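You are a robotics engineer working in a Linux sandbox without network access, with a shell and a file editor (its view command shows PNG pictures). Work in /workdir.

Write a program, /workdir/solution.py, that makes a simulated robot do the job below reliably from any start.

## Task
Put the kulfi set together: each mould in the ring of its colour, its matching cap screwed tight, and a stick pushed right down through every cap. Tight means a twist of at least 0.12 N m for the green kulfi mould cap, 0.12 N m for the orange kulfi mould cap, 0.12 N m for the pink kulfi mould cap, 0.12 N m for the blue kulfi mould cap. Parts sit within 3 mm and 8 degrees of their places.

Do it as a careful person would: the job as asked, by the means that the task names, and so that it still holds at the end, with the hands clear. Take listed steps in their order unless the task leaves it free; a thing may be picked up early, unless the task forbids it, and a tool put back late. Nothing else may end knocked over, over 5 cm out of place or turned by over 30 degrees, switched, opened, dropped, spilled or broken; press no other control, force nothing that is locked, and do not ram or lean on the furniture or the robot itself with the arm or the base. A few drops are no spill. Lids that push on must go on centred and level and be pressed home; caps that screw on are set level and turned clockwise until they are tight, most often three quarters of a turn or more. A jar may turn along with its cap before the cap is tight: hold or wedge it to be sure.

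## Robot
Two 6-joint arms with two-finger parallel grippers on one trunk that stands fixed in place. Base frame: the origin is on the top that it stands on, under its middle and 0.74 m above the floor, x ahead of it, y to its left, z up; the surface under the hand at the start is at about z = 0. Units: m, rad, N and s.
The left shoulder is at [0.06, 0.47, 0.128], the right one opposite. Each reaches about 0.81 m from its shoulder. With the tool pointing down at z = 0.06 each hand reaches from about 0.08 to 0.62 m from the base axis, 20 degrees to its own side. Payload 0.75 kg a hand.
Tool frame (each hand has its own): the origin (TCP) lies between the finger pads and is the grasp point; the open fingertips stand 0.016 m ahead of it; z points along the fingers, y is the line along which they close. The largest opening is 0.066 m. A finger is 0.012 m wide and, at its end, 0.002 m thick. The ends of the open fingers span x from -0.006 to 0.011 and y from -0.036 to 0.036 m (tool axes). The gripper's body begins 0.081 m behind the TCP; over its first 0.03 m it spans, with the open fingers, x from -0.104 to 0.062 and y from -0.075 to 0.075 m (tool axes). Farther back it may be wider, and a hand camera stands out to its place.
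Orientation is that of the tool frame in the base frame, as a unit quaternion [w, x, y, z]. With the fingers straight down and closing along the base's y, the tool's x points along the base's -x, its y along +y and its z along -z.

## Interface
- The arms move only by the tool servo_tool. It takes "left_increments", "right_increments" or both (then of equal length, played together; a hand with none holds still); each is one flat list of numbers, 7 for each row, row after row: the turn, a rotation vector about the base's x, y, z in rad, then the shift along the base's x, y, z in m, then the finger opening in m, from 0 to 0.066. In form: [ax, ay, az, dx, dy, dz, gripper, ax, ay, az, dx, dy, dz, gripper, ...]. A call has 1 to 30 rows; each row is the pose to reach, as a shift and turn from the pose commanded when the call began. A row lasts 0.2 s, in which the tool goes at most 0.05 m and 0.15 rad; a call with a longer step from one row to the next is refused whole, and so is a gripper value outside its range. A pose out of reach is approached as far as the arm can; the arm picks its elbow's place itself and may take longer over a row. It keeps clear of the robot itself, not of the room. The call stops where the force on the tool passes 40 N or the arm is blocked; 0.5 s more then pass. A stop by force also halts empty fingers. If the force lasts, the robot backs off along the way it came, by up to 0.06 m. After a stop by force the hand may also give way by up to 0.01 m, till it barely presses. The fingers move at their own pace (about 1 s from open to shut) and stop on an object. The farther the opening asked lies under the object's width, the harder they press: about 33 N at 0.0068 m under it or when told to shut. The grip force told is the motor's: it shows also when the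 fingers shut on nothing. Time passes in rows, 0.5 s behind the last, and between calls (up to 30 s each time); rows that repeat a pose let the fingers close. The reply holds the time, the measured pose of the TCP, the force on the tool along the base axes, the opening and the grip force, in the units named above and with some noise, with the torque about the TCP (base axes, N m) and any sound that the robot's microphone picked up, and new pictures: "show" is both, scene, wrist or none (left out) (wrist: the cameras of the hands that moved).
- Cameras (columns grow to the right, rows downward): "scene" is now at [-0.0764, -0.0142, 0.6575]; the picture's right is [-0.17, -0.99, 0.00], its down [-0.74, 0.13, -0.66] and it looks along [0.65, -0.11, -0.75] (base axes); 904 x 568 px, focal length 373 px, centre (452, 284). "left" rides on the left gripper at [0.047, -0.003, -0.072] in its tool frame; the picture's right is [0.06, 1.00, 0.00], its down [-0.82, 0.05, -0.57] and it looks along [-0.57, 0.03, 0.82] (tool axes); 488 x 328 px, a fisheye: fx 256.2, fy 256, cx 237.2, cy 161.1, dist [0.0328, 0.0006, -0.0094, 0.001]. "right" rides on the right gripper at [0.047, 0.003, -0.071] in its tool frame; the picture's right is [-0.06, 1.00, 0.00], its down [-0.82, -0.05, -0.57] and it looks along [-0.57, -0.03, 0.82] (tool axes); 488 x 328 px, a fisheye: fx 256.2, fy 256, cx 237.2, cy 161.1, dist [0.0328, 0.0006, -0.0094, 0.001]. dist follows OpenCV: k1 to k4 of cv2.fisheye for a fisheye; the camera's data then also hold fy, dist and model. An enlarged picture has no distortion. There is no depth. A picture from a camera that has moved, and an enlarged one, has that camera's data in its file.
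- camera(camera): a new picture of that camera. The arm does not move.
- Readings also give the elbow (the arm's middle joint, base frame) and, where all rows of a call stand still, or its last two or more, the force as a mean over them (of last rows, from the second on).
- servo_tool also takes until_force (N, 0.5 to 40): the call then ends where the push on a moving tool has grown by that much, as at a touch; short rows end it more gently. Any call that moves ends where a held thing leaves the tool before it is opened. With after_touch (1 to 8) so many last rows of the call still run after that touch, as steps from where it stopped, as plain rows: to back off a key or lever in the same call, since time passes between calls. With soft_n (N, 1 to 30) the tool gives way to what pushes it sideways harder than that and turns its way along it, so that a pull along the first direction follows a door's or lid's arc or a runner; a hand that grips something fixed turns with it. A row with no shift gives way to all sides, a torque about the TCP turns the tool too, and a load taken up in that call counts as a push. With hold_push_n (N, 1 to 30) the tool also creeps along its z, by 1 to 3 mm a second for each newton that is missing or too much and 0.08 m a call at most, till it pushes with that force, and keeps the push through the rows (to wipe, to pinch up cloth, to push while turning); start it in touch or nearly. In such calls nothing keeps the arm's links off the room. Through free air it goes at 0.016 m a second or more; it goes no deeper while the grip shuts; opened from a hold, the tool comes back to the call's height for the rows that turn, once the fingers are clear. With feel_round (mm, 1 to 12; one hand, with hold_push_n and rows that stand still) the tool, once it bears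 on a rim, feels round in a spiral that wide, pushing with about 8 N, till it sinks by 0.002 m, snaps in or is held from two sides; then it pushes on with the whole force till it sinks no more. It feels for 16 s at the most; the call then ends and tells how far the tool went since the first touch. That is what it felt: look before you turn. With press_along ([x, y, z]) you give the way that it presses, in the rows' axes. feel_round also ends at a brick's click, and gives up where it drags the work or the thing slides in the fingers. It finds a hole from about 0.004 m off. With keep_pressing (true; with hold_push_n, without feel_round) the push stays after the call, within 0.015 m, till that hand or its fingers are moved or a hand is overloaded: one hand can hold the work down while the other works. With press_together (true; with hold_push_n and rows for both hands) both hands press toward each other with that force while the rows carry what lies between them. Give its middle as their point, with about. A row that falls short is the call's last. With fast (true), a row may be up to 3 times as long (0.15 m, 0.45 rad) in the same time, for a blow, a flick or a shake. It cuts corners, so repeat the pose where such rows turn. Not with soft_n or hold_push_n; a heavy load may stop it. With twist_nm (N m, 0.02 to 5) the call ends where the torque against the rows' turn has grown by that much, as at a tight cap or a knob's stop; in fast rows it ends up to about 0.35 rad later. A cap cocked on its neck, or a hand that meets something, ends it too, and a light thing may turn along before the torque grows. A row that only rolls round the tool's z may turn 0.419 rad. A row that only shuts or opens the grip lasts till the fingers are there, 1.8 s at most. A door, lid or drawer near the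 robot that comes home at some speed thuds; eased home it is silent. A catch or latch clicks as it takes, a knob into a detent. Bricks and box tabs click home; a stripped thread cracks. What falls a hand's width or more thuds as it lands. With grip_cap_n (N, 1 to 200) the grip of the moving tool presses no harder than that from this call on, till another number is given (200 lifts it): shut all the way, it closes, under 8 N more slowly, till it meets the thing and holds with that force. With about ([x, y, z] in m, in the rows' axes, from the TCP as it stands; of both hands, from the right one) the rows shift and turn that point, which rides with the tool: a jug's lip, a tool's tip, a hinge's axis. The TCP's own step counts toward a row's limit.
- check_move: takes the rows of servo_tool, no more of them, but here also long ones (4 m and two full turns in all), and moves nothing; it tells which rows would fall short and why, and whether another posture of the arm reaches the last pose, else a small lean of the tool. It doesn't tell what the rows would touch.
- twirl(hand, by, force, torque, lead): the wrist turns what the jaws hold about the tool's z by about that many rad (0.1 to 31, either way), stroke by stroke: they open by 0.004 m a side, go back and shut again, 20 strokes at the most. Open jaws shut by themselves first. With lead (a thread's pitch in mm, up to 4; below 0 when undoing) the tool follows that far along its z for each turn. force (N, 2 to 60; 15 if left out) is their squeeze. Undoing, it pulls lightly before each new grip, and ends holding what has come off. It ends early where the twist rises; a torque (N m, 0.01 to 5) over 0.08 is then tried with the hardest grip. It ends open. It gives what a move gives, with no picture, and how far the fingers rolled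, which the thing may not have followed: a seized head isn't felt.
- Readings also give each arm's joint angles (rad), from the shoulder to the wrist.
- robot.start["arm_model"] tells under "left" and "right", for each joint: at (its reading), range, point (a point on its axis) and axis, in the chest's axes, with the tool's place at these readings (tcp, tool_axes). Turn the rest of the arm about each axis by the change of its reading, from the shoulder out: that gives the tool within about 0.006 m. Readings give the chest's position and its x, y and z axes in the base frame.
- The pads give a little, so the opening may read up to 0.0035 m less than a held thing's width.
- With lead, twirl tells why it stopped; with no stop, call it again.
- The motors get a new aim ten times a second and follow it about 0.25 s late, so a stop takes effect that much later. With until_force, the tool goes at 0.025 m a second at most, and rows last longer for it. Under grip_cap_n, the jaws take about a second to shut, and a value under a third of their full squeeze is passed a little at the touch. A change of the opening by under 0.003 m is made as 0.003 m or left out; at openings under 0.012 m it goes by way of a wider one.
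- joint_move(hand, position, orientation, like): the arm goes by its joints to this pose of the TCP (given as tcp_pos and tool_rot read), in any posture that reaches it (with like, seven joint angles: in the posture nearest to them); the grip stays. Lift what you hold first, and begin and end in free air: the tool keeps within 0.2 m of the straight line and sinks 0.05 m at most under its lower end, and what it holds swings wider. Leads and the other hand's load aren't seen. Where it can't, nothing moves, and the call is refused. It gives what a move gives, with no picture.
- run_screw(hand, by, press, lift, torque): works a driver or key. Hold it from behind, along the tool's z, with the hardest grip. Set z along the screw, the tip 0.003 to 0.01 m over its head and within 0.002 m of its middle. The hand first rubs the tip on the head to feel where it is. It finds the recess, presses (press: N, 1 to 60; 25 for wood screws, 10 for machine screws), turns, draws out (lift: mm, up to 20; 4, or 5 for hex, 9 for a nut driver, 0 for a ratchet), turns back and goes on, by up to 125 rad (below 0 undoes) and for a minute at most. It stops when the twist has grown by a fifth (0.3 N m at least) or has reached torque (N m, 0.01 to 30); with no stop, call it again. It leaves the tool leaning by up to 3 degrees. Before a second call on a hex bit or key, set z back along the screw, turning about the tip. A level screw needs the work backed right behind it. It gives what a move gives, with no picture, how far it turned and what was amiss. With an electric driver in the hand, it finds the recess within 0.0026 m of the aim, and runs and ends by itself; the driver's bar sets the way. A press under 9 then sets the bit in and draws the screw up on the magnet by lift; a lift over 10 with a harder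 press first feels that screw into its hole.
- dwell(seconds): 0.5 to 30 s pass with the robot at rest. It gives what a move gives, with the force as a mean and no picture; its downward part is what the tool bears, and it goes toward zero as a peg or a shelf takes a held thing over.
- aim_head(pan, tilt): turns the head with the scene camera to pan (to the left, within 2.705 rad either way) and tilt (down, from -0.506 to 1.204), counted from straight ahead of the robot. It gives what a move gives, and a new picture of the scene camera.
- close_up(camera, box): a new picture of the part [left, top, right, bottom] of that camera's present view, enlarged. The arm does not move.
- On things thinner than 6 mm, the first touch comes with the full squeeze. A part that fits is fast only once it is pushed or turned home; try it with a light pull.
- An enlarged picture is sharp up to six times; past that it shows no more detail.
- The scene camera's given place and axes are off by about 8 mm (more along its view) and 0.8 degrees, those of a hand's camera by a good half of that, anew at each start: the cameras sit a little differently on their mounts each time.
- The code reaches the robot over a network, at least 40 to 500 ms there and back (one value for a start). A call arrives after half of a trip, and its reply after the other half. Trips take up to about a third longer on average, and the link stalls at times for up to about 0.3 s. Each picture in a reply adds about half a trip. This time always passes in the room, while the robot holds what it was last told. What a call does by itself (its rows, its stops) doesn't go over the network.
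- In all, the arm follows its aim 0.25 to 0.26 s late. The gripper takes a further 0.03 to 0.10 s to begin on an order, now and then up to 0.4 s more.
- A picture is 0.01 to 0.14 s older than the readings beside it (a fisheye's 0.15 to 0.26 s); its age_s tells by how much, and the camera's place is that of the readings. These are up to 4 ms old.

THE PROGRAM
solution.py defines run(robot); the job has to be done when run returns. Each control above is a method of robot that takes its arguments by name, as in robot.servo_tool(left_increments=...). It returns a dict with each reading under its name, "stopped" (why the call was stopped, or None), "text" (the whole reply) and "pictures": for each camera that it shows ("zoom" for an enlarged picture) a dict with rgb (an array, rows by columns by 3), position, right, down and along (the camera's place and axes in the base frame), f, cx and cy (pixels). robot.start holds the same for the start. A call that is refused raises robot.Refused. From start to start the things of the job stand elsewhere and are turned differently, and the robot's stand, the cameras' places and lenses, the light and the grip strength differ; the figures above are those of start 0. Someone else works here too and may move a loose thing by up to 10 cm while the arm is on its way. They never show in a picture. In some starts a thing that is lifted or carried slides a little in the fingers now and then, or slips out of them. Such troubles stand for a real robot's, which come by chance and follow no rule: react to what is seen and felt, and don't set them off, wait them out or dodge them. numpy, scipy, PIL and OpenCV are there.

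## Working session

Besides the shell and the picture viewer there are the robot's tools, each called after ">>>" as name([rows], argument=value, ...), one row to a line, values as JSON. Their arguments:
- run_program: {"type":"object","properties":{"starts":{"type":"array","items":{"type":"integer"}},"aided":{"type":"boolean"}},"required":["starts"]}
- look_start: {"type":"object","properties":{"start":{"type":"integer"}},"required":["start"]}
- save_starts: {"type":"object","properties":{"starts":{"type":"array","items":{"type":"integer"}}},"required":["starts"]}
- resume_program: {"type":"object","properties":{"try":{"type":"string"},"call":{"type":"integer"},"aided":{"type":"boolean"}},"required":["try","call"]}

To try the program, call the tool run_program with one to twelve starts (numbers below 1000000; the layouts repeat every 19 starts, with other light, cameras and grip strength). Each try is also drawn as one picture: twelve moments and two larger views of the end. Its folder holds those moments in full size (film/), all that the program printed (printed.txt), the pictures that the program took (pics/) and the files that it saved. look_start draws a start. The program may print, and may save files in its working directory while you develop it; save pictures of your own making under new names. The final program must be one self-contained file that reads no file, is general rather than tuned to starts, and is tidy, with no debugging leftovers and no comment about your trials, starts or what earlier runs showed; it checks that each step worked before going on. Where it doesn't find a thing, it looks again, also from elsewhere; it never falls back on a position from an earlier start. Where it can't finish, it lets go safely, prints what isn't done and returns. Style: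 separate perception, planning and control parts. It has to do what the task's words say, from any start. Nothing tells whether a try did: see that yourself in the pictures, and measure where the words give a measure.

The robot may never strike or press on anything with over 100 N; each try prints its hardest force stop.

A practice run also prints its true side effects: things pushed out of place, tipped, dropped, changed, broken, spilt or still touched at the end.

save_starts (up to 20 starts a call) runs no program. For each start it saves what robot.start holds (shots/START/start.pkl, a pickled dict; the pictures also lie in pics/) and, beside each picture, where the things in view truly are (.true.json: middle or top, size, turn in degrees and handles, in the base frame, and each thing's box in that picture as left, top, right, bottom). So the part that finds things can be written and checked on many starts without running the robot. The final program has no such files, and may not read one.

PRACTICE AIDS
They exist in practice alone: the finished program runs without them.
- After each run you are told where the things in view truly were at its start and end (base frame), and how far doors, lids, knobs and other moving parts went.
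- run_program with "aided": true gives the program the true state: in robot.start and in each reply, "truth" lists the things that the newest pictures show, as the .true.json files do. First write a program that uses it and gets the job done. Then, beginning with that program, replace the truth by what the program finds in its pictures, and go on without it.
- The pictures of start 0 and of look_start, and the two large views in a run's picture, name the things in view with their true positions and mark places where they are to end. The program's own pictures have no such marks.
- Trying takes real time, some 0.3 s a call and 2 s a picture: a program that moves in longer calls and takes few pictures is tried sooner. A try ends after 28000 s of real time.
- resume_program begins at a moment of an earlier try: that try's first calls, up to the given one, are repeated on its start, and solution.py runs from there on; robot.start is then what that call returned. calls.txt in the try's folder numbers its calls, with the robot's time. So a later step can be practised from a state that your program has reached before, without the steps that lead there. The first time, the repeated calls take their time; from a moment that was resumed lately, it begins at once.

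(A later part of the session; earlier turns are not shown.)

>>> resume_program(try="021_start7", call=539, aided=true)

```text
start 7: the program ran to its end; ended at 1146 s after 89 calls; force stops 0; side effects: none; picture: runs/022_start7/film.png
truly, at the start (base frame, m): kulfi stand middle [0.349, -0.055, 0.034], turned -91.0 degrees; green kulfi mould middle [0.428, -0.276, 0.051], turned -106.0 degrees; kulfi stick middle [0.216, -0.045, 0.079], turned -84.0 degrees; orange kulfi mould middle [0.461, 0.208, 0.051], turned -76.0 degrees; kulfi stick middle [0.22, -0.081, 0.079], turned -84.0 degrees; pink kulfi mould middle [0.428, 0.334, 0.051], turned -90.0 degrees; kulfi stick middle [0.223, -0.117, 0.079], turned -84.0 degrees; blue kulfi mould middle [0.543, -0.329, 0.051], turned -52.0 degrees; kulfi stick middle [0.227, -0.152, 0.079], turned -84.0 degrees; green kulfi mould cap middle [0.373, 0.206, 0.01], turned 4.0 degrees; orange kulfi mould cap middle [0.305, -0.401, 0.01], turned 157.0 degrees; pink kulfi mould cap middle [0.2, -0.266, 0.01], turned 55.0 degrees; blue kulfi mould cap middle [0.251, 0.343, 0.01], turned 7.0 degrees; stick block middle [0.219, -0.097, 0.018], turned -84.0 degrees; leaflet middle [0.599, -0.051, 0.133], turned -88.0 degrees
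truly, at the end (base frame, m): kulfi stand middle [0.348, -0.056, 0.034], turned -91.0 degrees; green kulfi mould middle [0.349, 0.064, 0.061], turned 173.0 degrees; kulfi stick middle [0.45, 0.054, 0.007], turned -137.0 degrees; orange kulfi mould middle [0.348, -0.015, 0.061], turned -118.0 degrees; kulfi stick middle [0.22, -0.081, 0.079], turned -84.0 degrees; pink kulfi mould middle [0.346, -0.096, 0.061], turned -162.0 degrees; kulfi stick middle [0.223, -0.116, 0.079], turned -84.0 degrees; blue kulfi mould middle [0.346, -0.176, 0.061], turned -27.0 degrees; kulfi stick middle [0.227, -0.152, 0.079], turned -84.0 degrees; green kulfi mould cap middle [0.349, 0.064, 0.111], turned 19.0 degrees; orange kulfi mould cap middle [0.348, -0.015, 0.111], turned -77.0 degrees; pink kulfi mould cap middle [0.346, -0.096, 0.111], turned 26.0 degrees; blue kulfi mould cap middle [0.346, -0.176, 0.111], turned -44.0 degrees; stick block middle [0.219, -0.097, 0.018], turned -84.0 degrees; leaflet middle [0.599, -0.051, 0.133], turned -88.0 degrees
, 0.1) gap 0.0046
#601   see stick OK moved [ 3.3 -1.3 -4.2] turn 2.6 sup 0.14 share 0.95 err ([7.5, 4.5, -3.1], 'tilt', 2.6, 3)
#601   in hand left stick pad [ 2.   1.2 10.9] lean (15.0, -0.2) gap 0.0046
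#601   see green cap OK moved [ 2.1 -2.7 -3.4] turn 0.0 sup 0.09 share 1.00 err ([7.3, 5.1, -3.5], 'tilt', 0.0, 0)
#601   opening (array([358.3,  67.5, 117.8]), array([ 0. , -0.6,  0. ]))
#603     trim 0.4
#604     sink [0.016] z 252.7 xy [358.1  64.1] q6 -0.02 F [-0.2  1.7 11.5] T [ 0.05  0.09 -0.09] gap 0.0048 lead [-2.9 16.  -2.6 -2.2  9.  -4.1]
#605 started [ 0.3 -2.4 -1.2] z 252.7 xy [358.1  64.1] q6 -0.02 F [-0.2  1.7 11.5] T [ 0.05  0.09 -0.09] gap 0.0048 lead [-2.9 16.  -2.6 -2.2  9.  -4.1] ([0.35, 0.062, 0.194], 3, [0.351, 0.063, 0.111])
#607  down 0.04 [  6.1  -9.7 -12.5] z 241.0 xy [357.6  65.5] q6 -0.02 F [ 2.1 -4.1 16.4] T [ 0.04  0.04 -0.02] gap 0.0046 lead [-2.1  9.4 21.1 -1.   3.9 -3.4] ([0.35, 0.062, 0.194], 3, [0.351, 0.063, 0.111])
#609  down 0.07 [  3.2  -6.5 -62.7] z 191.1 xy [357.6  64.6] q6 -0.02 F [ 1.3 -1.9 14.1] T [-0.09  0.02  0.  ] gap 0.0048 lead [-0.2 18.9 11.6 -0.3 15.9 -1.5] ([0.352, 0.06, 0.193], 5, [0.351, 0.063, 0.111])
#611  down 0.1 [  -1.7    0.6 -107.1] z 146.8 xy [356.2  67. ] q6 -0.02 F [ 1.4 -2.3  7.7] T [0.08 0.08 0.02] gap 0.0046 lead [ 1.2  0.5  7.   0.7  1.4 -0.3] ([0.369, 0.039, 0.142], 80, [0.333, 0.086, 0.116])
#613  down 0.112 [   0.7   -2.  -108.1] z 145.8 xy [356.6  66.7] q6 -0.02 F [ 3.7 -5.3  6.9] T [0.05 0.06 0.03] gap 0.0046 lead [  3.  -12.9   7.1  -0.5   0.1   1.4] ([0.369, 0.038, 0.141], 82, [0.333, 0.086, 0.116])
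#615  down 0.12 [   5.5   -4.4 -114.3] z 139.5 xy [360.2  65.8] q6 -0.01 F [ 1.1 -1.9 10.5] T [-0.07 -0.03  0.05] gap 0.0046 lead [ 2.2  9.7  8.6  0.4 12.8 -1.5] ([0.373, 0.038, 0.124], 103, [0.336, 0.086, 0.116])
#616     press [0] z 139.4 xy [360.7  66.1] q6 -0.01 F [-0.4  0.4  0.7] T [ 0.02  0.07 -0.03] gap 0.0046 lead [ -0.4 -12.7  -8.4  -1.9  -4.9  -0.4]
#618   see stick OK moved [-7.1 21.  12.6] turn 15.9 sup 0.08 share 0.73 err ([-18.1, 48.0, -35.8], 'tilt', 14.8, 103)
#618   in hand left stick pad [ 7.4  0.4 -2.1] lean (28.4, -8.7) gap 0.0046
#620 released left stick [354.9  86.   88.2] lead [ -0.5 -31.6 -15.5  -2.7  -5.9   2.1] est [ -2.2 -16.3 -16.8  -3.8  -6.7   2.5]
#621 END ([0.45, 0.054, 0.007], 93, [0.349, 0.064, 0.111])
#628   see stick NO moved [ 2.5  0.3 -0.5] turn 0.2 sup 0.04 share 1.00 err ([6.0, 5.3, -0.9], 'tilt', 0.6, 2)
#628 SETBACK the stick is not where it was
```

```bash
cd /workdir; grep -vE "^#[0-9]+ +(roll|sink|press|trim)" runs/022_start7/printed.txt | cut -c1-230 | head -42
```

```text
   # 550 servo_tool ['stopped in row 2 (right hand): the torque grew by the amount asked; the commanded pose is now the measured one']
#551 UNDO 0.1 True cap [0.345, -0.176, 0.111] yaw 13.0 tilt 0 mould [0.345, -0.176, 0.061] yaw 19.0 tilt 0 rel -6.0
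   # 558 servo_tool ['stopped in row 2 (right hand): the torque grew by the amount asked; the commanded pose is now the measured one']
#559 UNDO 0.13 True cap [0.345, -0.177, 0.111] yaw 18.0 tilt 0 mould [0.345, -0.177, 0.061] yaw 16.0 tilt 0 rel 2.0
#567 UNDO 0.16 False cap [0.345, -0.177, 0.112] yaw 41.0 tilt 0 mould [0.345, -0.177, 0.061] yaw 17.0 tilt 0 rel 24.0
   # 577 servo_tool ['stopped in row 15 (right hand): the torque grew by the amount asked; the commanded pose is now the measured one']
#578 REDO True cap [0.346, -0.176, 0.111] yaw -44.0 tilt 0 mould [0.346, -0.176, 0.061] yaw -27.0 tilt 0 rel -17.0
#586   see stick OK moved [ 4.3 -8.  -0.9] turn 4.0 sup 0.07 share 1.00 err ([8.6, -3.6, -1.3], 'tilt', 4.0, 2)
#589   see stick OK moved [ 0.1 -0.6 -0.3] turn 0.3 sup 0.09 share 1.00 err ([8.7, -4.2, -1.6], 'tilt', 4.3, 2)
#594 grasped left stick pad [1.3 0.1 7.5] lean (9.8, 0.1) gap 0.0046 q [-1.24  0.49  1.18 -0.05  1.22  0.21] lead [ -4.7 -30.  -13.4  -0.5  -4.4  -7. ] est [ -0.4 -10.7  -8.3  -0.7   6.1  -2.6]
#597   see stick OK moved [-1.4  7.6  0.4] turn 2.6 sup 0.08 share 0.92 err ([6.2, 3.3, 1.7], 'tilt', 1.8, 1)
#597   in hand left stick pad [ 6.3 -0.3  5.6] lean (12.4, 0.1) gap 0.0046
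#601   see stick OK moved [ 3.3 -1.3 -4.2] turn 2.6 sup 0.14 share 0.95 err ([7.5, 4.5, -3.1], 'tilt', 2.6, 3)
#601   in hand left stick pad [ 2.   1.2 10.9] lean (15.0, -0.2) gap 0.0046
#601   see green cap OK moved [ 2.1 -2.7 -3.4] turn 0.0 sup 0.09 share 1.00 err ([7.3, 5.1, -3.5], 'tilt', 0.0, 0)
#601   opening (array([358.3,  67.5, 117.8]), array([ 0. , -0.6,  0. ]))
#605 started [ 0.3 -2.4 -1.2] z 252.7 xy [358.1  64.1] q6 -0.02 F [-0.2  1.7 11.5] T [ 0.05  0.09 -0.09] gap 0.0048 lead [-2.9 16.  -2.6 -2.2  9.  -4.1] ([0.35, 0.062, 0.194], 3, [0.351, 0.063, 0.111])
#607  down 0.04 [  6.1  -9.7 -12.5] z 241.0 xy [357.6  65.5] q6 -0.02 F [ 2.1 -4.1 16.4] T [ 0.04  0.04 -0.02] gap 0.0046 lead [-2.1  9.4 21.1 -1.   3.9 -3.4] ([0.35, 0.062, 0.194], 3, [0.351, 0.063, 0.111])
#609  down 0.07 [  3.2  -6.5 -62.7] z 191.1 xy [357.6  64.6] q6 -0.02 F [ 1.3 -1.9 14.1] T [-0.09  0.02  0.  ] gap 0.0048 lead [-0.2 18.9 11.6 -0.3 15.9 -1.5] ([0.352, 0.06, 0.193], 5, [0.351, 0.063, 0.111])
#611  down 0.1 [  -1.7    0.6 -107.1] z 146.8 xy [356.2  67. ] q6 -0.02 F [ 1.4 -2.3  7.7] T [0.08 0.08 0.02] gap 0.0046 lead [ 1.2  0.5  7.   0.7  1.4 -0.3] ([0.369, 0.039, 0.142], 80, [0.333, 0.086, 0.116])
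#613  down 0.112 [   0.7   -2.  -108.1] z 145.8 xy [356.6  66.7] q6 -0.02 F [ 3.7 -5.3  6.9] T [0.05 0.06 0.03] gap 0.0046 lead [  3.  -12.9   7.1  -0.5   0.1   1.4] ([0.369, 0.038, 0.141], 82, [0.333, 0.086, 0.116])
#615  down 0.12 [   5.5   -4.4 -114.3] z 139.5 xy [360.2  65.8] q6 -0.01 F [ 1.1 -1.9 10.5] T [-0.07 -0.03  0.05] gap 0.0046 lead [ 2.2  9.7  8.6  0.4 12.8 -1.5] ([0.373, 0.038, 0.124], 103, [0.336, 0.086, 0.116])
#618   see stick OK moved [-7.1 21.  12.6] turn 15.9 sup 0.08 share 0.73 err ([-18.1, 48.0, -35.8], 'tilt', 14.8, 103)
#618   in hand left stick pad [ 7.4  0.4 -2.1] lean (28.4, -8.7) gap 0.0046
#620 released left stick [354.9  86.   88.2] lead [ -0.5 -31.6 -15.5  -2.7  -5.9   2.1] est [ -2.2 -16.3 -16.8  -3.8  -6.7   2.5]
#621 END ([0.45, 0.054, 0.007], 93, [0.349, 0.064, 0.111])
#628   see stick NO moved [ 2.5  0.3 -0.5] turn 0.2 sup 0.04 share 1.00 err ([6.0, 5.3, -0.9], 'tilt', 0.6, 2)
#628 SETBACK the stick is not where it was
```

```bash
cd /workdir; ls; wc -l src/*.py dev/*.py; cat mk.sh; cat src/00*.py src/10_geometry.py
```

```text
__pycache__
dev
mk.sh
mont.py
pics
runs
shots
solution.py
src
start0
v
   148 src/10_geometry.py
   220 src/20_view.py
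   198 src/30_find.py
    41 src/35_calibrate.py
   212 src/40_kinematics.py
   225 src/50_plans.py
   204 src/60_control.py
   273 src/70_job.py
    15 dev/a1.py
    18 dev/a2.py
    30 dev/a3.py
    46 dev/a4.py
    22 dev/b1.py
    24 dev/c1.py
    36 dev/c2.py
     8 dev/c3.py
    46 dev/c4.py
    17 dev/c5.py
    24 dev/c6.py
    26 dev/c7.py
    10 dev/cx.py
    24 dev/d1.py
    20 dev/e1.py
    26 dev/e10.py
    15 dev/e11.py
    23 dev/e12.py
    21 dev/e13.py
    35 dev/e2.py
    25 dev/e3.py
    28 dev/e4.py
    25 dev/e5.py
    25 dev/e6.py
    29 dev/e7.py
    29 dev/e8.py
    11 dev/e9.py
    15 dev/f1.py
    32 dev/f2.py
    11 dev/f3.py
    68 dev/hook.py
    28 dev/kin.py
    42 dev/lib0.py
    70 dev/lib1.py
    33 dev/util.py
    54 dev/vis0.py
    17 dev/w.py
  2549 total
#!/bin/bash
# usage: mk.sh [dev files...]  -> solution.py
cd /workdir; cat src/*.py "$@" > solution.py; python -m py_compile solution.py && wc -l solution.py
import copy
import itertools
import math
from collections import namedtuple

import cv2
import numpy as np
from scipy.ndimage import map_coordinates
from scipy.optimize import least_squares
from scipy.spatial.transform import Rotation

# ======================================================================================
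# Geometry and the measures of the set (metres, radians, newtons)
# ======================================================================================

X, Y, UP = np.eye(3)
LEVEL = X + Y
COLOURS = ("green", "orange", "pink", "blue")
HUES = {"green": 112, "orange": 25, "pink": 333, "blue": 218, "wood": 36}


def turn(vector):
    return Rotation.from_rotvec(vector).as_matrix()


def turn_vector(matrix):
    return Rotation.from_matrix(matrix).as_rotvec()


def unit(v):
    return v / (np.linalg.norm(v, axis=-1, keepdims=True) + 1e-12)


def length(v):
    return float(np.linalg.norm(v))


def angle(a, b):
    return math.acos(np.clip(unit(a) @ unit(b), -1, 1))


def swing(a, b):
    """The shortest turn that takes direction a to direction b."""
    normal = np.cross(unit(a), unit(b))
    if length(normal) < 1e-6:
        normal = np.cross(a, Y if abs(unit(a)[1]) < 0.9 else X)
    return turn(unit(normal) * angle(a, b))


class Pose:
    """A place p and an orientation R."""

    def __init__(self, p=(0, 0, 0), R=np.eye(3)):
        self.p, self.R = np.array(p, float), np.array(R, float)

    def __matmul__(self, other):
        if isinstance(other, Pose):
            return Pose(self.p + self.R @ other.p, self.R @ other.R)
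        return np.asarray(other) @ self.R.T + self.p

    def __add__(self, shift):
        return Pose(self.p + shift, self.R)

    @property
    def axis(self):
        return self.R[:, 2]

    def inverse(self):
        return Pose(-self.R.T @ self.p, self.R.T)

    def nudged(self, step):
        """Shifted by step[:3] and turned about its own origin by step[3:]."""
        return Pose(self.p + step[:3], turn(step[3:]) @ self.R)

    def step_to(self, other):
        return np.r_[other.p - self.p, turn_vector(other.R @ self.R.T)]


def yawed(yaw, pitch=0.0, roll=0.0):
    """A turn about z, then about the new y, then about the new z."""
    (a, b), (c, d), (e, f) = ((math.cos(t), math.sin(t)) for t in (yaw, pitch, roll))
    return np.array([[a * c * e - b * f, -a * c * f - b * e, a * d],
                     [b * c * e + a * f, a * e - b * c * f, b * d],
                     [-d * e, d * f, c]])


def along(point, axis):
    """The pose at a point whose z lies along the axis and whose y is level."""
    return Pose(point, yawed(math.atan2(axis[1], axis[0]), angle(axis, UP)))


# A solid of revolution is a list of cone pieces (radius, height, radius, height) along its z.
# Each part's origin is at its lower end, and its z points up, as it sits in the finished set.
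MOULD = [(0.0098, 0, 0.0189, 0.058), (0.0235, 0.058, 0.0235, 0.0608), (0.0213, 0.0608, 0.0213, 0.0917),
         (0.0219, 0.0917, 0.0219, 0.102)]
CAP = [(0.0257, 0, 0.0257, 0.0135), (0.0257, 0.0135, 0.025, 0.0142), (0.0071, 0.0142, 0.0071, 0.0205)]
STICK = [(0.003, 0, 0.003, 0.145)]
SOLIDS = {"mould": MOULD, "cap": CAP, "stick": STICK}
BULK = {"mould": 0.059, "cap": 0.008, "stick": 0.0725}
HOME_HEIGHT = {"mould": 0.010, "cap": 0.101, "stick": 0.012}
CAP_THREAD, CAP_TOP, BOSS_TOP, BOSS_HOLE, MOUTH, MOUTH_HOLE = 0.006, 0.0142, 0.0205, 0.005, 0.102, 0.0203
RING, RING_HOLE = [(0.0325, 0, 0.0325, 0)], [(0.0247, 0, 0.0247, 0)]
STAND_TOP, STAND_GYRATION, RING_PITCH, STICK_TOP = 0.068, 0.11, 0.08, 0.151
LEAFLET_WIDTH, LEAFLET_HEIGHT, LEAFLET_FOOT = 0.42, 0.265, 0.0965
TABLE = np.array([[-0.1, -0.66], [0.75, 0.62]])


def ring_offset(colour):
    return X * RING_PITCH * (COLOURS.index(colour) - 1.5)


def resting_poses(kind):
    """The ways in which a part can rest on the table, the usual one first."""
    if kind == "cap":
        return [Pose(), Pose(UP * 0.0205, yawed(0, math.pi))]
    height, slope = {"mould": (0.0235, 0.1), "stick": (0.003, 0)}[kind]
    lying = [Pose(UP * height, yawed(yaw, math.pi / 2 - slope)) @ Pose(-UP * BULK[kind])
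             for yaw in np.arange(12) * math.pi / 6]
    return lying if kind == "stick" else [Pose(UP * 0.102, yawed(0, math.pi))] + lying


def on_table(points):
    return np.all((points[..., :2] > TABLE[0]) & (points[..., :2] < TABLE[1]), axis=-1)


class Setback(Exception):
    """A step did not go as planned; the message says what was seen or felt."""


class Thing:
    """A mould, a cap or a stick."""

    def __init__(self, kind, colour, pose):
        self.kind, self.colour, self.pose, self.solid = kind, colour, pose, SOLIDS[kind]

    def __str__(self):
        return self.kind if self.kind == "stick" else f"{self.colour} {self.kind}"

    @property
    def middle(self):
        return self.pose @ (UP * BULK[self.kind])

    @property
    def lying(self):
        return abs(self.pose.axis[2]) < 0.6

    def at(self, pose):
        return Thing(self.kind, self.colour, pose)cat: 'src/00*.py': No such file or directory
```

```bash
cd /workdir; cat src/20_view.py src/30_find.py
```

```text
# ======================================================================================
# Perception: cameras, outlines and model fits
# ======================================================================================


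def squared_up(axes):
    u, _, vt = np.linalg.svd(np.array(axes).T)
    return u @ vt


def stated_pose(picture):
    return Pose(picture["position"], squared_up([picture["right"], picture["down"], picture["along"]]))


class View:
    """A white-balanced picture together with the model of the camera that took it."""

    def __init__(self, picture, pose, cast=1.0):
        self.pose = pose
        self.rgb = cv2.GaussianBlur((picture["rgb"] / 255.0 / cast).astype(np.float32), (0, 0), 0.7)
        self.hsv = cv2.cvtColor(self.rgb, cv2.COLOR_RGB2HSV)
        self.size = np.array(self.rgb.shape[1::-1])
        self.focal = np.array([picture["f"], picture.get("fy", picture["f"])])
        self.centre = np.array([picture["cx"], picture["cy"]]) - 0.5
        self.fisheye = np.array(picture["dist"]) if picture.get("model") == "fisheye" else None
        self._edges = {}

    def _bend(self, t):
        return t * (1 + sum(k * t ** (2 * i + 2) for i, k in enumerate(self.fisheye)))

    def project(self, points):
        c = self.pose.inverse() @ points
        if self.fisheye is None:
            flat = c[..., :2] / np.maximum(c[..., 2:], 1e-3)
        else:
            off_axis = np.arctan2(np.linalg.norm(c[..., :2], axis=-1, keepdims=True), c[..., 2:])
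            flat = unit(c[..., :2]) * self._bend(np.minimum(off_axis, 1.5))
        return flat * self.focal + self.centre

    def rays(self, pixels):
        flat = (np.asarray(pixels, float) - self.centre) / self.focal
        if self.fisheye is None:
            rays = np.concatenate([flat, np.ones_like(flat[..., :1])], -1)
        else:
            t = radius = np.linalg.norm(flat, axis=-1, keepdims=True)
            for _ in range(6):
                t = t - (self._bend(t) - radius)
            rays = np.concatenate([unit(flat) * np.sin(t), np.cos(t)], -1)
        return unit(rays) @ self.pose.R.T

    def on_level(self, pixels, z):
        """Where the rays through these pixels meet the level z (far away if they don't)."""
        rays = self.rays(pixels)
        return self.pose.p + rays * (z - self.pose.p[2]) / np.minimum(rays[..., 2:], -1e-3)

    def shows(self, points, margin=0):
        pixels = self.project(points)
        return np.all((pixels >= margin) & (pixels <= self.size - 1 - margin), axis=-1)

    def box_around(self, points):
        """The part of the picture to enlarge so as to see these points."""
        pixels = np.clip(self.project(points), 0, self.size)
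        shape = self.size if self.fisheye is None else np.full(2, self.size[1])
        size = shape * np.clip(((np.ptp(pixels, axis=0) + 12) / shape).max(), 0.2, 1)
        corner = np.clip((pixels.min(0) + pixels.max(0) - size) / 2, 0, self.size - size)
        return [int(v) for v in (*corner, *(corner + size))]

    def mask(self, colour):
        hue, saturation, value = np.moveaxis(self.hsv, -1, 0)
        off = np.abs((hue - HUES[colour] + 180) % 360 - 180)
        spread, least, most = {"green": (35, 0.25, 1), "orange": (16, 0.56, 1), "pink": (20, 0.27, 1),
                               "blue": (20, 0.33, 1), "wood": (9, 0.24, 0.6)}[colour]
        chosen = (off < spread) & (saturation > least) & (saturation <= most) & (saturation * value > 0.07)
        return cv2.morphologyEx(chosen.astype(np.uint8), cv2.MORPH_OPEN, np.ones((2, 2), np.uint8))

    def edges(self, colour):
        """Rays through the borders of a colour's patches, and the outward normals there."""
        if colour not in self._edges:
            self._edges[colour] = self._find_edges(colour)
        return self._edges[colour]

    def _find_edges(self, colour):
        pixels, normals = [np.zeros((0, 2))], [np.zeros((0, 2))]
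        for contour in cv2.findContours(self.mask(colour), cv2.RETR_LIST, cv2.CHAIN_APPROX_NONE)[0]:
            line = contour[:, 0].astype(float)
            if len(line) >= 16:
                tangent = unit(np.roll(line, -3, 0) - np.roll(line, 3, 0))
                pixels.append(line)
                normals.append(tangent[:, ::-1] * [-1, 1])
        pixels, normals = np.concatenate(pixels), np.concatenate(normals)
        inside = np.all((pixels > 3) & (pixels < self.size - 4), axis=1)
        pixels, normals = pixels[inside][:30000], normals[inside][:30000]
        if len(pixels):
            pixels = self._sharpen(colour, pixels, normals)
        rays = self.rays(pixels)
        return rays, unit(self.rays(pixels + normals) - rays)

    def _sharpen(self, colour, pixels, normals):
        """Move edge pixels to where the colour's strength falls fastest."""
        pure = cv2.cvtColor(np.float32([[[HUES[colour], 1, 1]]]), cv2.COLOR_HSV2RGB)[0, 0]
        strength = self.rgb @ (pure - pure.mean())
        steps = np.arange(-3, 4.5, 0.5)
        probes = (pixels[:, None] + normals[:, None] * steps[:, None]).astype(np.float32)
        profile = cv2.remap(strength, probes[..., 0], probes[..., 1], cv2.INTER_LINEAR)
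        fall = np.maximum(-np.diff(profile, axis=1), 0)
        weight = np.maximum(fall - 0.5 * fall.max(1, keepdims=True), 0) + 1e-9
        return pixels + normals * (weight @ (steps[1:] - 0.25) / weight.sum(1))[:, None]

    def silhouette(self, solid, pose):
        picture = np.zeros(self.size[::-1], np.uint8)
        for piece in solid:
            pixels = np.clip(self.project(pose @ rim_points([piece])), -2000, 3000)
            cv2.fillConvexPoly(picture, cv2.convexHull(np.int32(pixels * 8)), 1, shift=3)
        return picture


def rim_points(solid, count=24):
    a = np.linspace(0, 2 * math.pi, count, endpoint=False)
    circle = np.stack([np.cos(a), np.sin(a), 0 * a], -1)
    return np.concatenate([circle * r + UP * h for r, h in np.reshape(solid, (-1, 2))])


def outline_gap(eye, rays, solid, pose):
    """How far rays pass outside a solid's outline, with the outline's normal and point there."""
    axis, index = pose.axis, np.arange(len(rays))
    cos = rays @ axis
    upward = unit(axis - cos[:, None] * rays + 1e-9)
    sideways = np.cross(rays, upward)
    sideways *= np.where(sideways @ (eye - pose.p) < 0, -1, 1)[:, None]
    u, v, sin, cos = (a[:, None] for a in (sideways @ (eye - pose.p), upward @ (eye - pose.p), upward @ axis, cos))
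    gaps, normals, points = [], [], []
    for r0, h0, r1, h1 in solid:
        bearing = np.zeros(len(rays))
        for span in math.pi / 2 / 6.0 ** np.arange(4):
            tried = bearing[:, None] + span * np.linspace(-1, 1, 13)
            nu, nv = np.cos(tried), np.sin(tried)
            width = np.hypot(nu, cos * nv)
            gap = u * nu + v * nv - np.maximum(h0 * sin * nv + r0 * width, h1 * sin * nv + r1 * width)
            bearing = tried[index, gap.argmax(1)]
        normal = sideways * np.cos(bearing)[:, None] + upward * np.sin(bearing)[:, None]
        radial, tangent = unit(normal - np.outer(normal @ axis, axis)), np.cross(rays, normal)
        first, edge = pose.p + h0 * axis + r0 * radial, (h1 - h0) * axis + (r1 - r0) * radial
        share = ((eye - first) * tangent).sum(1) / ((edge * tangent).sum(1) + 1e-12)
        gaps.append(gap.max(1))
        normals.append(normal)
        points.append(first + np.clip(share, 0, 1)[:, None] * edge)
    nearest = np.argmin(gaps, 0)
    return tuple(np.array(a)[nearest, index] for a in (gaps, normals, points))


class Part:
    """A solid of one colour within a rigid model; a hole has the colour outside it."""

    def __init__(self, colour, solid, place=Pose(), hole=False):
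        self.colour, self.solid, self.place, self.sign = colour, solid, place, -1 if hole else 1

    def misfit(self, view, rays, outward, pose):
        gap, normal, point = outline_gap(view.pose.p, rays, self.solid, pose @ self.place)
        facing = self.sign * (normal * outward).sum(1) > 0.6
        return np.where(facing, gap, 1.0), normal, point


class Fit:
    """Fits a rigid model of coloured parts to the colour edges in one or more views.

    `loose` gives the spread of the guess in shift and turn along `axes`; `gate` how far from
    the guessed outline an edge may lie. `support` is the matched length of outline.
    """

    def __init__(self, views, parts, guess, loose, gate, axes=np.eye(3)):
        self.pose, self.support, self.information = guess, 0.0, np.zeros((6, 6))
        sets = [s for view in views for part in parts for s in self._nearby(view, part, gate)]
        if not sets:
            return
        fine = max(0.0003, min(pixel for *_, pixel, _ in sets))
        both = np.kron(np.eye(2), axes)
        prior = both / np.square(loose) @ both.T
        for scale in np.r_[np.geomspace(max(gate, fine), fine, 9), fine, fine, fine]:
            information, pull, self.support = np.zeros((6, 6)), np.zeros(6), 0.0
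            for view, part, rays, outward, pixel, stride in sets:
                gap, normal, point = part.misfit(view, rays, outward, self.pose)
                width = 2 * max(scale, pixel)
                weight = np.maximum(1 - (gap / width) ** 2, 0) ** 2
                self.support += (np.abs(gap) < width / 2).sum() * pixel * stride
                slope = np.c_[normal, np.cross(point - self.pose.p, normal)]
                weighted = slope.T * weight * min(1.0, pixel * stride / 0.002) / (width / 4) ** 2
                information += weighted @ slope
                pull += weighted @ gap
            step = np.linalg.solve(information + prior, pull + prior @ self.pose.step_to(guess))
            self.pose, self.information = self.pose.nudged(step), information

    def _nearby(self, view, part, gate):
        rays, outward = view.edges(part.colour)
        rims = self.pose @ part.place @ rim_points(part.solid, 4)
        middle = rims.mean(0)
        miss = np.linalg.norm(np.cross(rays, middle - view.pose.p), axis=1)
        near = np.flatnonzero(miss < np.linalg.norm(rims - middle, axis=1).max() + 2 * gate)
        stride = 1 + len(near) // 400
        near = near[::stride]
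        if len(near) > 5:
            yield view, part, rays[near], outward[near], length(middle - view.pose.p) / view.focal[0], stride


def spread(shift, height, tilt, spin=1e-3):
    return np.array([shift, shift, height, tilt, tilt, spin])


def stand_parts(origin=0.0):
    places = {colour: Pose(ring_offset(colour) - origin) for colour in COLOURS}
    return [Part(c, solid, places[c], solid is RING_HOLE) for c in COLOURS for solid in (RING, RING_HOLE)]


def colour_cast(picture):
    """The tint that a camera gives to the grey of the table and the white of the stand."""
    pixels = picture["rgb"][::3, ::3].reshape(-1, 3) + 1.0
    level = pixels.mean(1)
    pixels = pixels[(level > 0.6 * np.median(level)) & (pixels.max(1) < 245)]
    return np.median(pixels / pixels.mean(1, keepdims=True), 0)


# ======================================================================================
# Perception: finding the things
# ======================================================================================


def sample(view, image, points, order=0):
    """The picture's values at these points of the room (nan outside it)."""
    return map_coordinates(image, np.moveaxis(view.project(points), -1, 0)[::-1], float, order, cval=np.nan)


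def level_grid(xs, ys):
    return np.stack(np.meshgrid(xs, ys, [0.0]), -1).reshape(-1, 1, 3)


def patches(view, mask, level, least, most):
    """The connected patches over the table whose area (m^2, at that level) is in range."""
    count, labels, stats, middles = cv2.connectedComponentsWithStats(mask)
    for i in range(1, count):
        point = view.on_level(middles[i], level)
        area = stats[i, cv2.CC_STAT_AREA] * (length(point - view.pose.p) / view.focal[0]) ** 2
        if least < area < most and on_table(point):
            yield middles[i], labels == i


def find_stand(view):
    """The middle of the stand's top, with x along its rings, or None."""
    masks = {c: view.mask(c) for c in COLOURS}
    spots = [(c, view.on_level(middle, STAND_TOP)) for c in COLOURS
             for middle, _ in patches(view, masks[c], STAND_TOP, 4e-4, 8e-3)]
    paint, margin = rim_points([(0.0286, 0, 0.0286, 0)], 12), rim_points([(0.039, 0, 0.039, 0)], 12)
    ranked = []
    for (c0, p0), (c1, p1) in itertools.combinations(spots, 2):
        pitch = ring_offset(c1)[0] - ring_offset(c0)[0]
        if c0 != c1 and abs(length(p1 - p0) - pitch) < 0.02:
            R = yawed(math.atan2(p1[1] - p0[1], p1[0] - p0[0]))
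            guess = Pose((p0 + p1 - R @ (ring_offset(c0) + ring_offset(c1))) / 2, R)
            score = sum(np.nansum(sample(view, masks[c], guess @ (paint + ring_offset(c))))
                        - np.nansum(sample(view, masks[c], guess @ (margin + ring_offset(c)))) for c in COLOURS)
            ranked.append((score, guess))
    ranked.sort(key=lambda entry: -entry[0])
    fits = [Fit([view], stand_parts(), guess, spread(0.02, 0.004, 0.01, 0.1), 0.015) for _, guess in ranked[:3]]
    best = max(fits, key=lambda fit: fit.support, default=None)
    return best.pose if best and best.support > 0.3 else None


def hidden(view, colour):
    """Where the robot or a thing of another colour is in the way."""
    dark = view.hsv[..., 2] < 0.45 * np.median(view.hsv[::8, ::8, 2])
    return (dark | (view.hsv[..., 1] > 0.3)) & (view.mask(colour) == 0)


def likeness(view, thing, patch):
    """How well a thing's silhouette matches a patch; what other things hide counts for little."""
    silhouette = view.silhouette(thing.solid, thing.pose) > 0
    missing = silhouette & ~patch
    excused = 0.6 * np.count_nonzero(missing & hidden(view, thing.colour))
    return np.count_nonzero(patch & silhouette) / (np.count_nonzero(patch | silhouette) - excused)


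def refit(views, thing, loose, gate, pivot=None, axes=np.eye(3)):
    """The thing as it is seen near where it is expected, and the length of outline matched."""
    pivot = Pose(UP * (BULK[thing.kind] if pivot is None else pivot))
    fit = Fit(views, [Part(thing.colour, thing.solid, pivot.inverse())], thing.pose @ pivot, loose, gate, axes)
    return thing.at(fit.pose @ pivot.inverse()), fit.support


def confirm(views, thing, loose, gate, pivot=None, axes=np.eye(3)):
    """The pose in which a thing is seen near where it is expected, or None if it isn't there."""
    seen, support = refit(views, thing, loose, gate, pivot, axes)
    view = views[0]
    silhouette = view.silhouette(seen.solid, seen.pose) > 0
    shown = np.count_nonzero(silhouette & (view.mask(thing.colour) > 0))
    visible = np.count_nonzero(silhouette & ~hidden(view, thing.colour))
    return seen.pose if support > 0.04 and shown > 0.7 * visible else None


def confirm_ring(view, stand, colour):
    """How far from its expected place a ring of the stand is seen, or None if it isn't there."""
    guess = stand @ Pose(ring_offset(colour))
    fit = Fit([view], stand_parts(ring_offset(colour)), guess, spread(0.01, 0.002, 1e-4, 0.01), 0.008)
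    paint = fit.pose @ rim_points([(0.0286, 0, 0.0286, 0)], 24)
    shown, covered = (np.nansum(sample(view, image, paint)) for image in (view.mask(colour), hidden(view, colour) * 1))
    return fit.pose.p - guess.p if fit.support > 0.07 and shown > 0.8 * (view.shows(paint).sum() - covered) else None


def find_opening(view, guess, radius):
    """The middle of a level, round opening near a guess (a lit rim round a hollow), or None."""
    steps = np.linspace(-0.004, 0.004, 41)
    middles, circle = guess + level_grid(steps, steps), rim_points([(1, 0, 1, 0)])[:24]
    brightness, scores = view.rgb.mean(2), []
    for size in radius + np.array([-0.0004, 0, 0.0004]):
        rim, hollow = (sample(view, brightness, middles + circle * (size + way * 0.0007), 1) for way in (1, -1))
        scores.append(np.nansum(np.tanh(2 * (rim - hollow) / (rim + hollow + 0.02)), axis=1) / len(circle))
    scores = np.max(scores, 0)
    return middles[scores.argmax(), 0] if scores.max() > 0.15 else None


def resting_spread(thing):
    """How a thing that rests on the table may differ from a guess."""
    if thing.lying:
        return spread(0.015, 0.001, 0.04, 0.3)
    return spread(0.015, 0.001, 0.02 if thing.kind == "stick" else 0.004)


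def find_loose(view, colour, known):
    """The mould and the cap of a colour that lie on the table, by kind.

    `known` lists (solid, pose) of what else has this colour.
    """
    mask = view.mask(colour)
    for solid, pose in known:
        mask = mask & (1 - cv2.dilate(view.silhouette(solid, pose), np.ones((5, 5), np.uint8)))
    found = {}
    for middle, patch in patches(view, mask, 0.02, 6e-4, 8e-3):
        readings = []
        for kind in ("mould", "cap"):
            rests = [Thing(kind, colour, pose) for pose in resting_poses(kind)]
            usual, *others = [r.at(r.pose + (view.on_level(middle, r.middle[2]) - r.middle)) for r in rests]
            for guess in [usual] + sorted(others, key=lambda other: -likeness(view, other, patch))[:2]:
                thing = refit([view], guess, resting_spread(guess), 0.012)[0]
                readings.append((likeness(view, thing, patch) - 0.04 * (guess is not usual), thing))
        score, thing = max(readings, key=lambda entry: entry[0])
        if score > max(0.62, found.get(thing.kind, (0,))[0]):
            found[thing.kind] = score, thing
    return {kind: thing for kind, (_, thing) in found.items()}


def find_block(view):
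    """A point in the brown block that holds the sticks, or None."""
    hue, saturation, _ = np.moveaxis(view.hsv, -1, 0)
    brown = ((np.abs(hue - 22) < 9) & (saturation > 0.33) & (saturation < 0.66)).astype(np.uint8)
    brown = cv2.morphologyEx(brown, cv2.MORPH_OPEN, np.ones((3, 3), np.uint8))
    brown = cv2.morphologyEx(brown, cv2.MORPH_CLOSE, np.ones((7, 7), np.uint8))
    largest = max(patches(view, brown, 0.025, 0.003, 0.02), key=lambda entry: entry[1].sum(), default=None)
    return largest and view.on_level(largest[0], 0.025)


def find_standing_sticks(view, around):
    """The sticks that stand upright near a point."""
    wood = cv2.dilate(view.mask("wood"), np.ones((3, 3), np.uint8))
    steps = np.arange(-0.1, 0.1, 0.002)
    feet = level_grid(around[0] + steps, around[1] + steps)

    def share(heights):
        return np.nan_to_num(sample(view, wood, feet + np.outer(heights, UP))).mean(1)

    score = share(np.linspace(0.04, 0.147, 24)) + 0.5 * share(np.linspace(0.135, 0.149, 6))
    score -= 0.7 * share(np.linspace(0.155, 0.17, 6)) + 0.2 * share(np.linspace(0.015, 0.03, 6))
    sticks = []
    while score.max() > 0.95 and len(sticks) < len(COLOURS):
        foot = feet[score.argmax(), 0]
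        guess = Pose(foot + UP * (STICK_TOP - 0.145))
        fit = Fit([view], [Part("wood", STICK)], guess, spread(0.005, 0.0005, 0.02), 0.004)
        sticks.append(Thing("stick", "wood", fit.pose))
        sight = unit((foot - view.pose.p) * [1, 1, 0])
        score[np.abs(np.cross(sight, feet[:, 0] - foot)[:, 2]) < 0.012] = 0
    return sticks


def find_leaflet(view, stand):
    """The middle of the leaflet's footprint, with x pointing away from its reader."""
    light = cv2.blur(view.rgb.min(2), (3, 3))
    corners = stand @ (np.array(list(itertools.product((-0.18, 0.18), (-0.06, 0.06), (-STAND_TOP, 0)))))
    cv2.fillConvexPoly(light, cv2.convexHull(np.int32(view.project(corners))), float("nan"))
    slope = np.array([LEAFLET_FOOT, 0, LEAFLET_HEIGHT])
    foot = np.outer(np.linspace(-0.48, 0.48, 20) * LEAFLET_WIDTH, Y) - X * LEAFLET_FOOT
    side = np.outer(np.linspace(0.03, 0.8, 10), slope) - X * LEAFLET_FOOT
    inner, outer = ([foot + slope * 0.03 * s] + [side + Y * k * (LEAFLET_WIDTH / 2 - 0.008 * s) for k in (-1, 1)]
                    for s in (1, -1))
    grid = level_grid(np.arange(0.3, 0.8, 0.008), np.arange(-0.4, 0.4, 0.008))
    best = (-np.inf, None)
    for yaw in np.radians(np.arange(-30, 31, 3)):
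        inside, outside = (sample(view, light, grid + np.concatenate(p) @ yawed(yaw).T) for p in (inner, outer))
        score = np.nansum(np.clip((inside - outside) / (inside + outside + 1e-6), -0.2, 0.2), axis=1)
        if score.max() > best[0]:
            best = score.max(), Pose(grid[score.argmax(), 0], yawed(yaw))
    return best[1] if best[0] > 2.5 else None


def find_fingertips(views):
    """Pixels of the outer corners of the two open fingertips, from views of one hand's camera.

    The fingers are what stays dark while the background changes.
    """
    value = cv2.resize(np.max([v.hsv[..., 2] for v in views], 0), None, fx=4, fy=4, interpolation=cv2.INTER_CUBIC)
    height, width = value.shape
    corners = []
    for side, left in ((-1, 0), (1, width // 2)):
        half = value[:, left:left + width // 2]
        dark, light = np.percentile(half[height // 6:2 * height // 3], [12, 50])
        _, labels, stats, _ = cv2.connectedComponentsWithStats((half < dark + 0.4 * (light - dark)).astype(np.uint8))
        rows, columns = np.nonzero(labels == 1 + stats[1:, cv2.CC_STAT_AREA].argmax())
        forward = -side * 0.5 * columns - 0.87 * rows
        tip = forward > forward.max() - 2
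        corners.append((np.array([columns[tip].mean() + left, rows[tip].mean()]) + 0.5) / 4 - 0.5)
    return np.array(corners)
```

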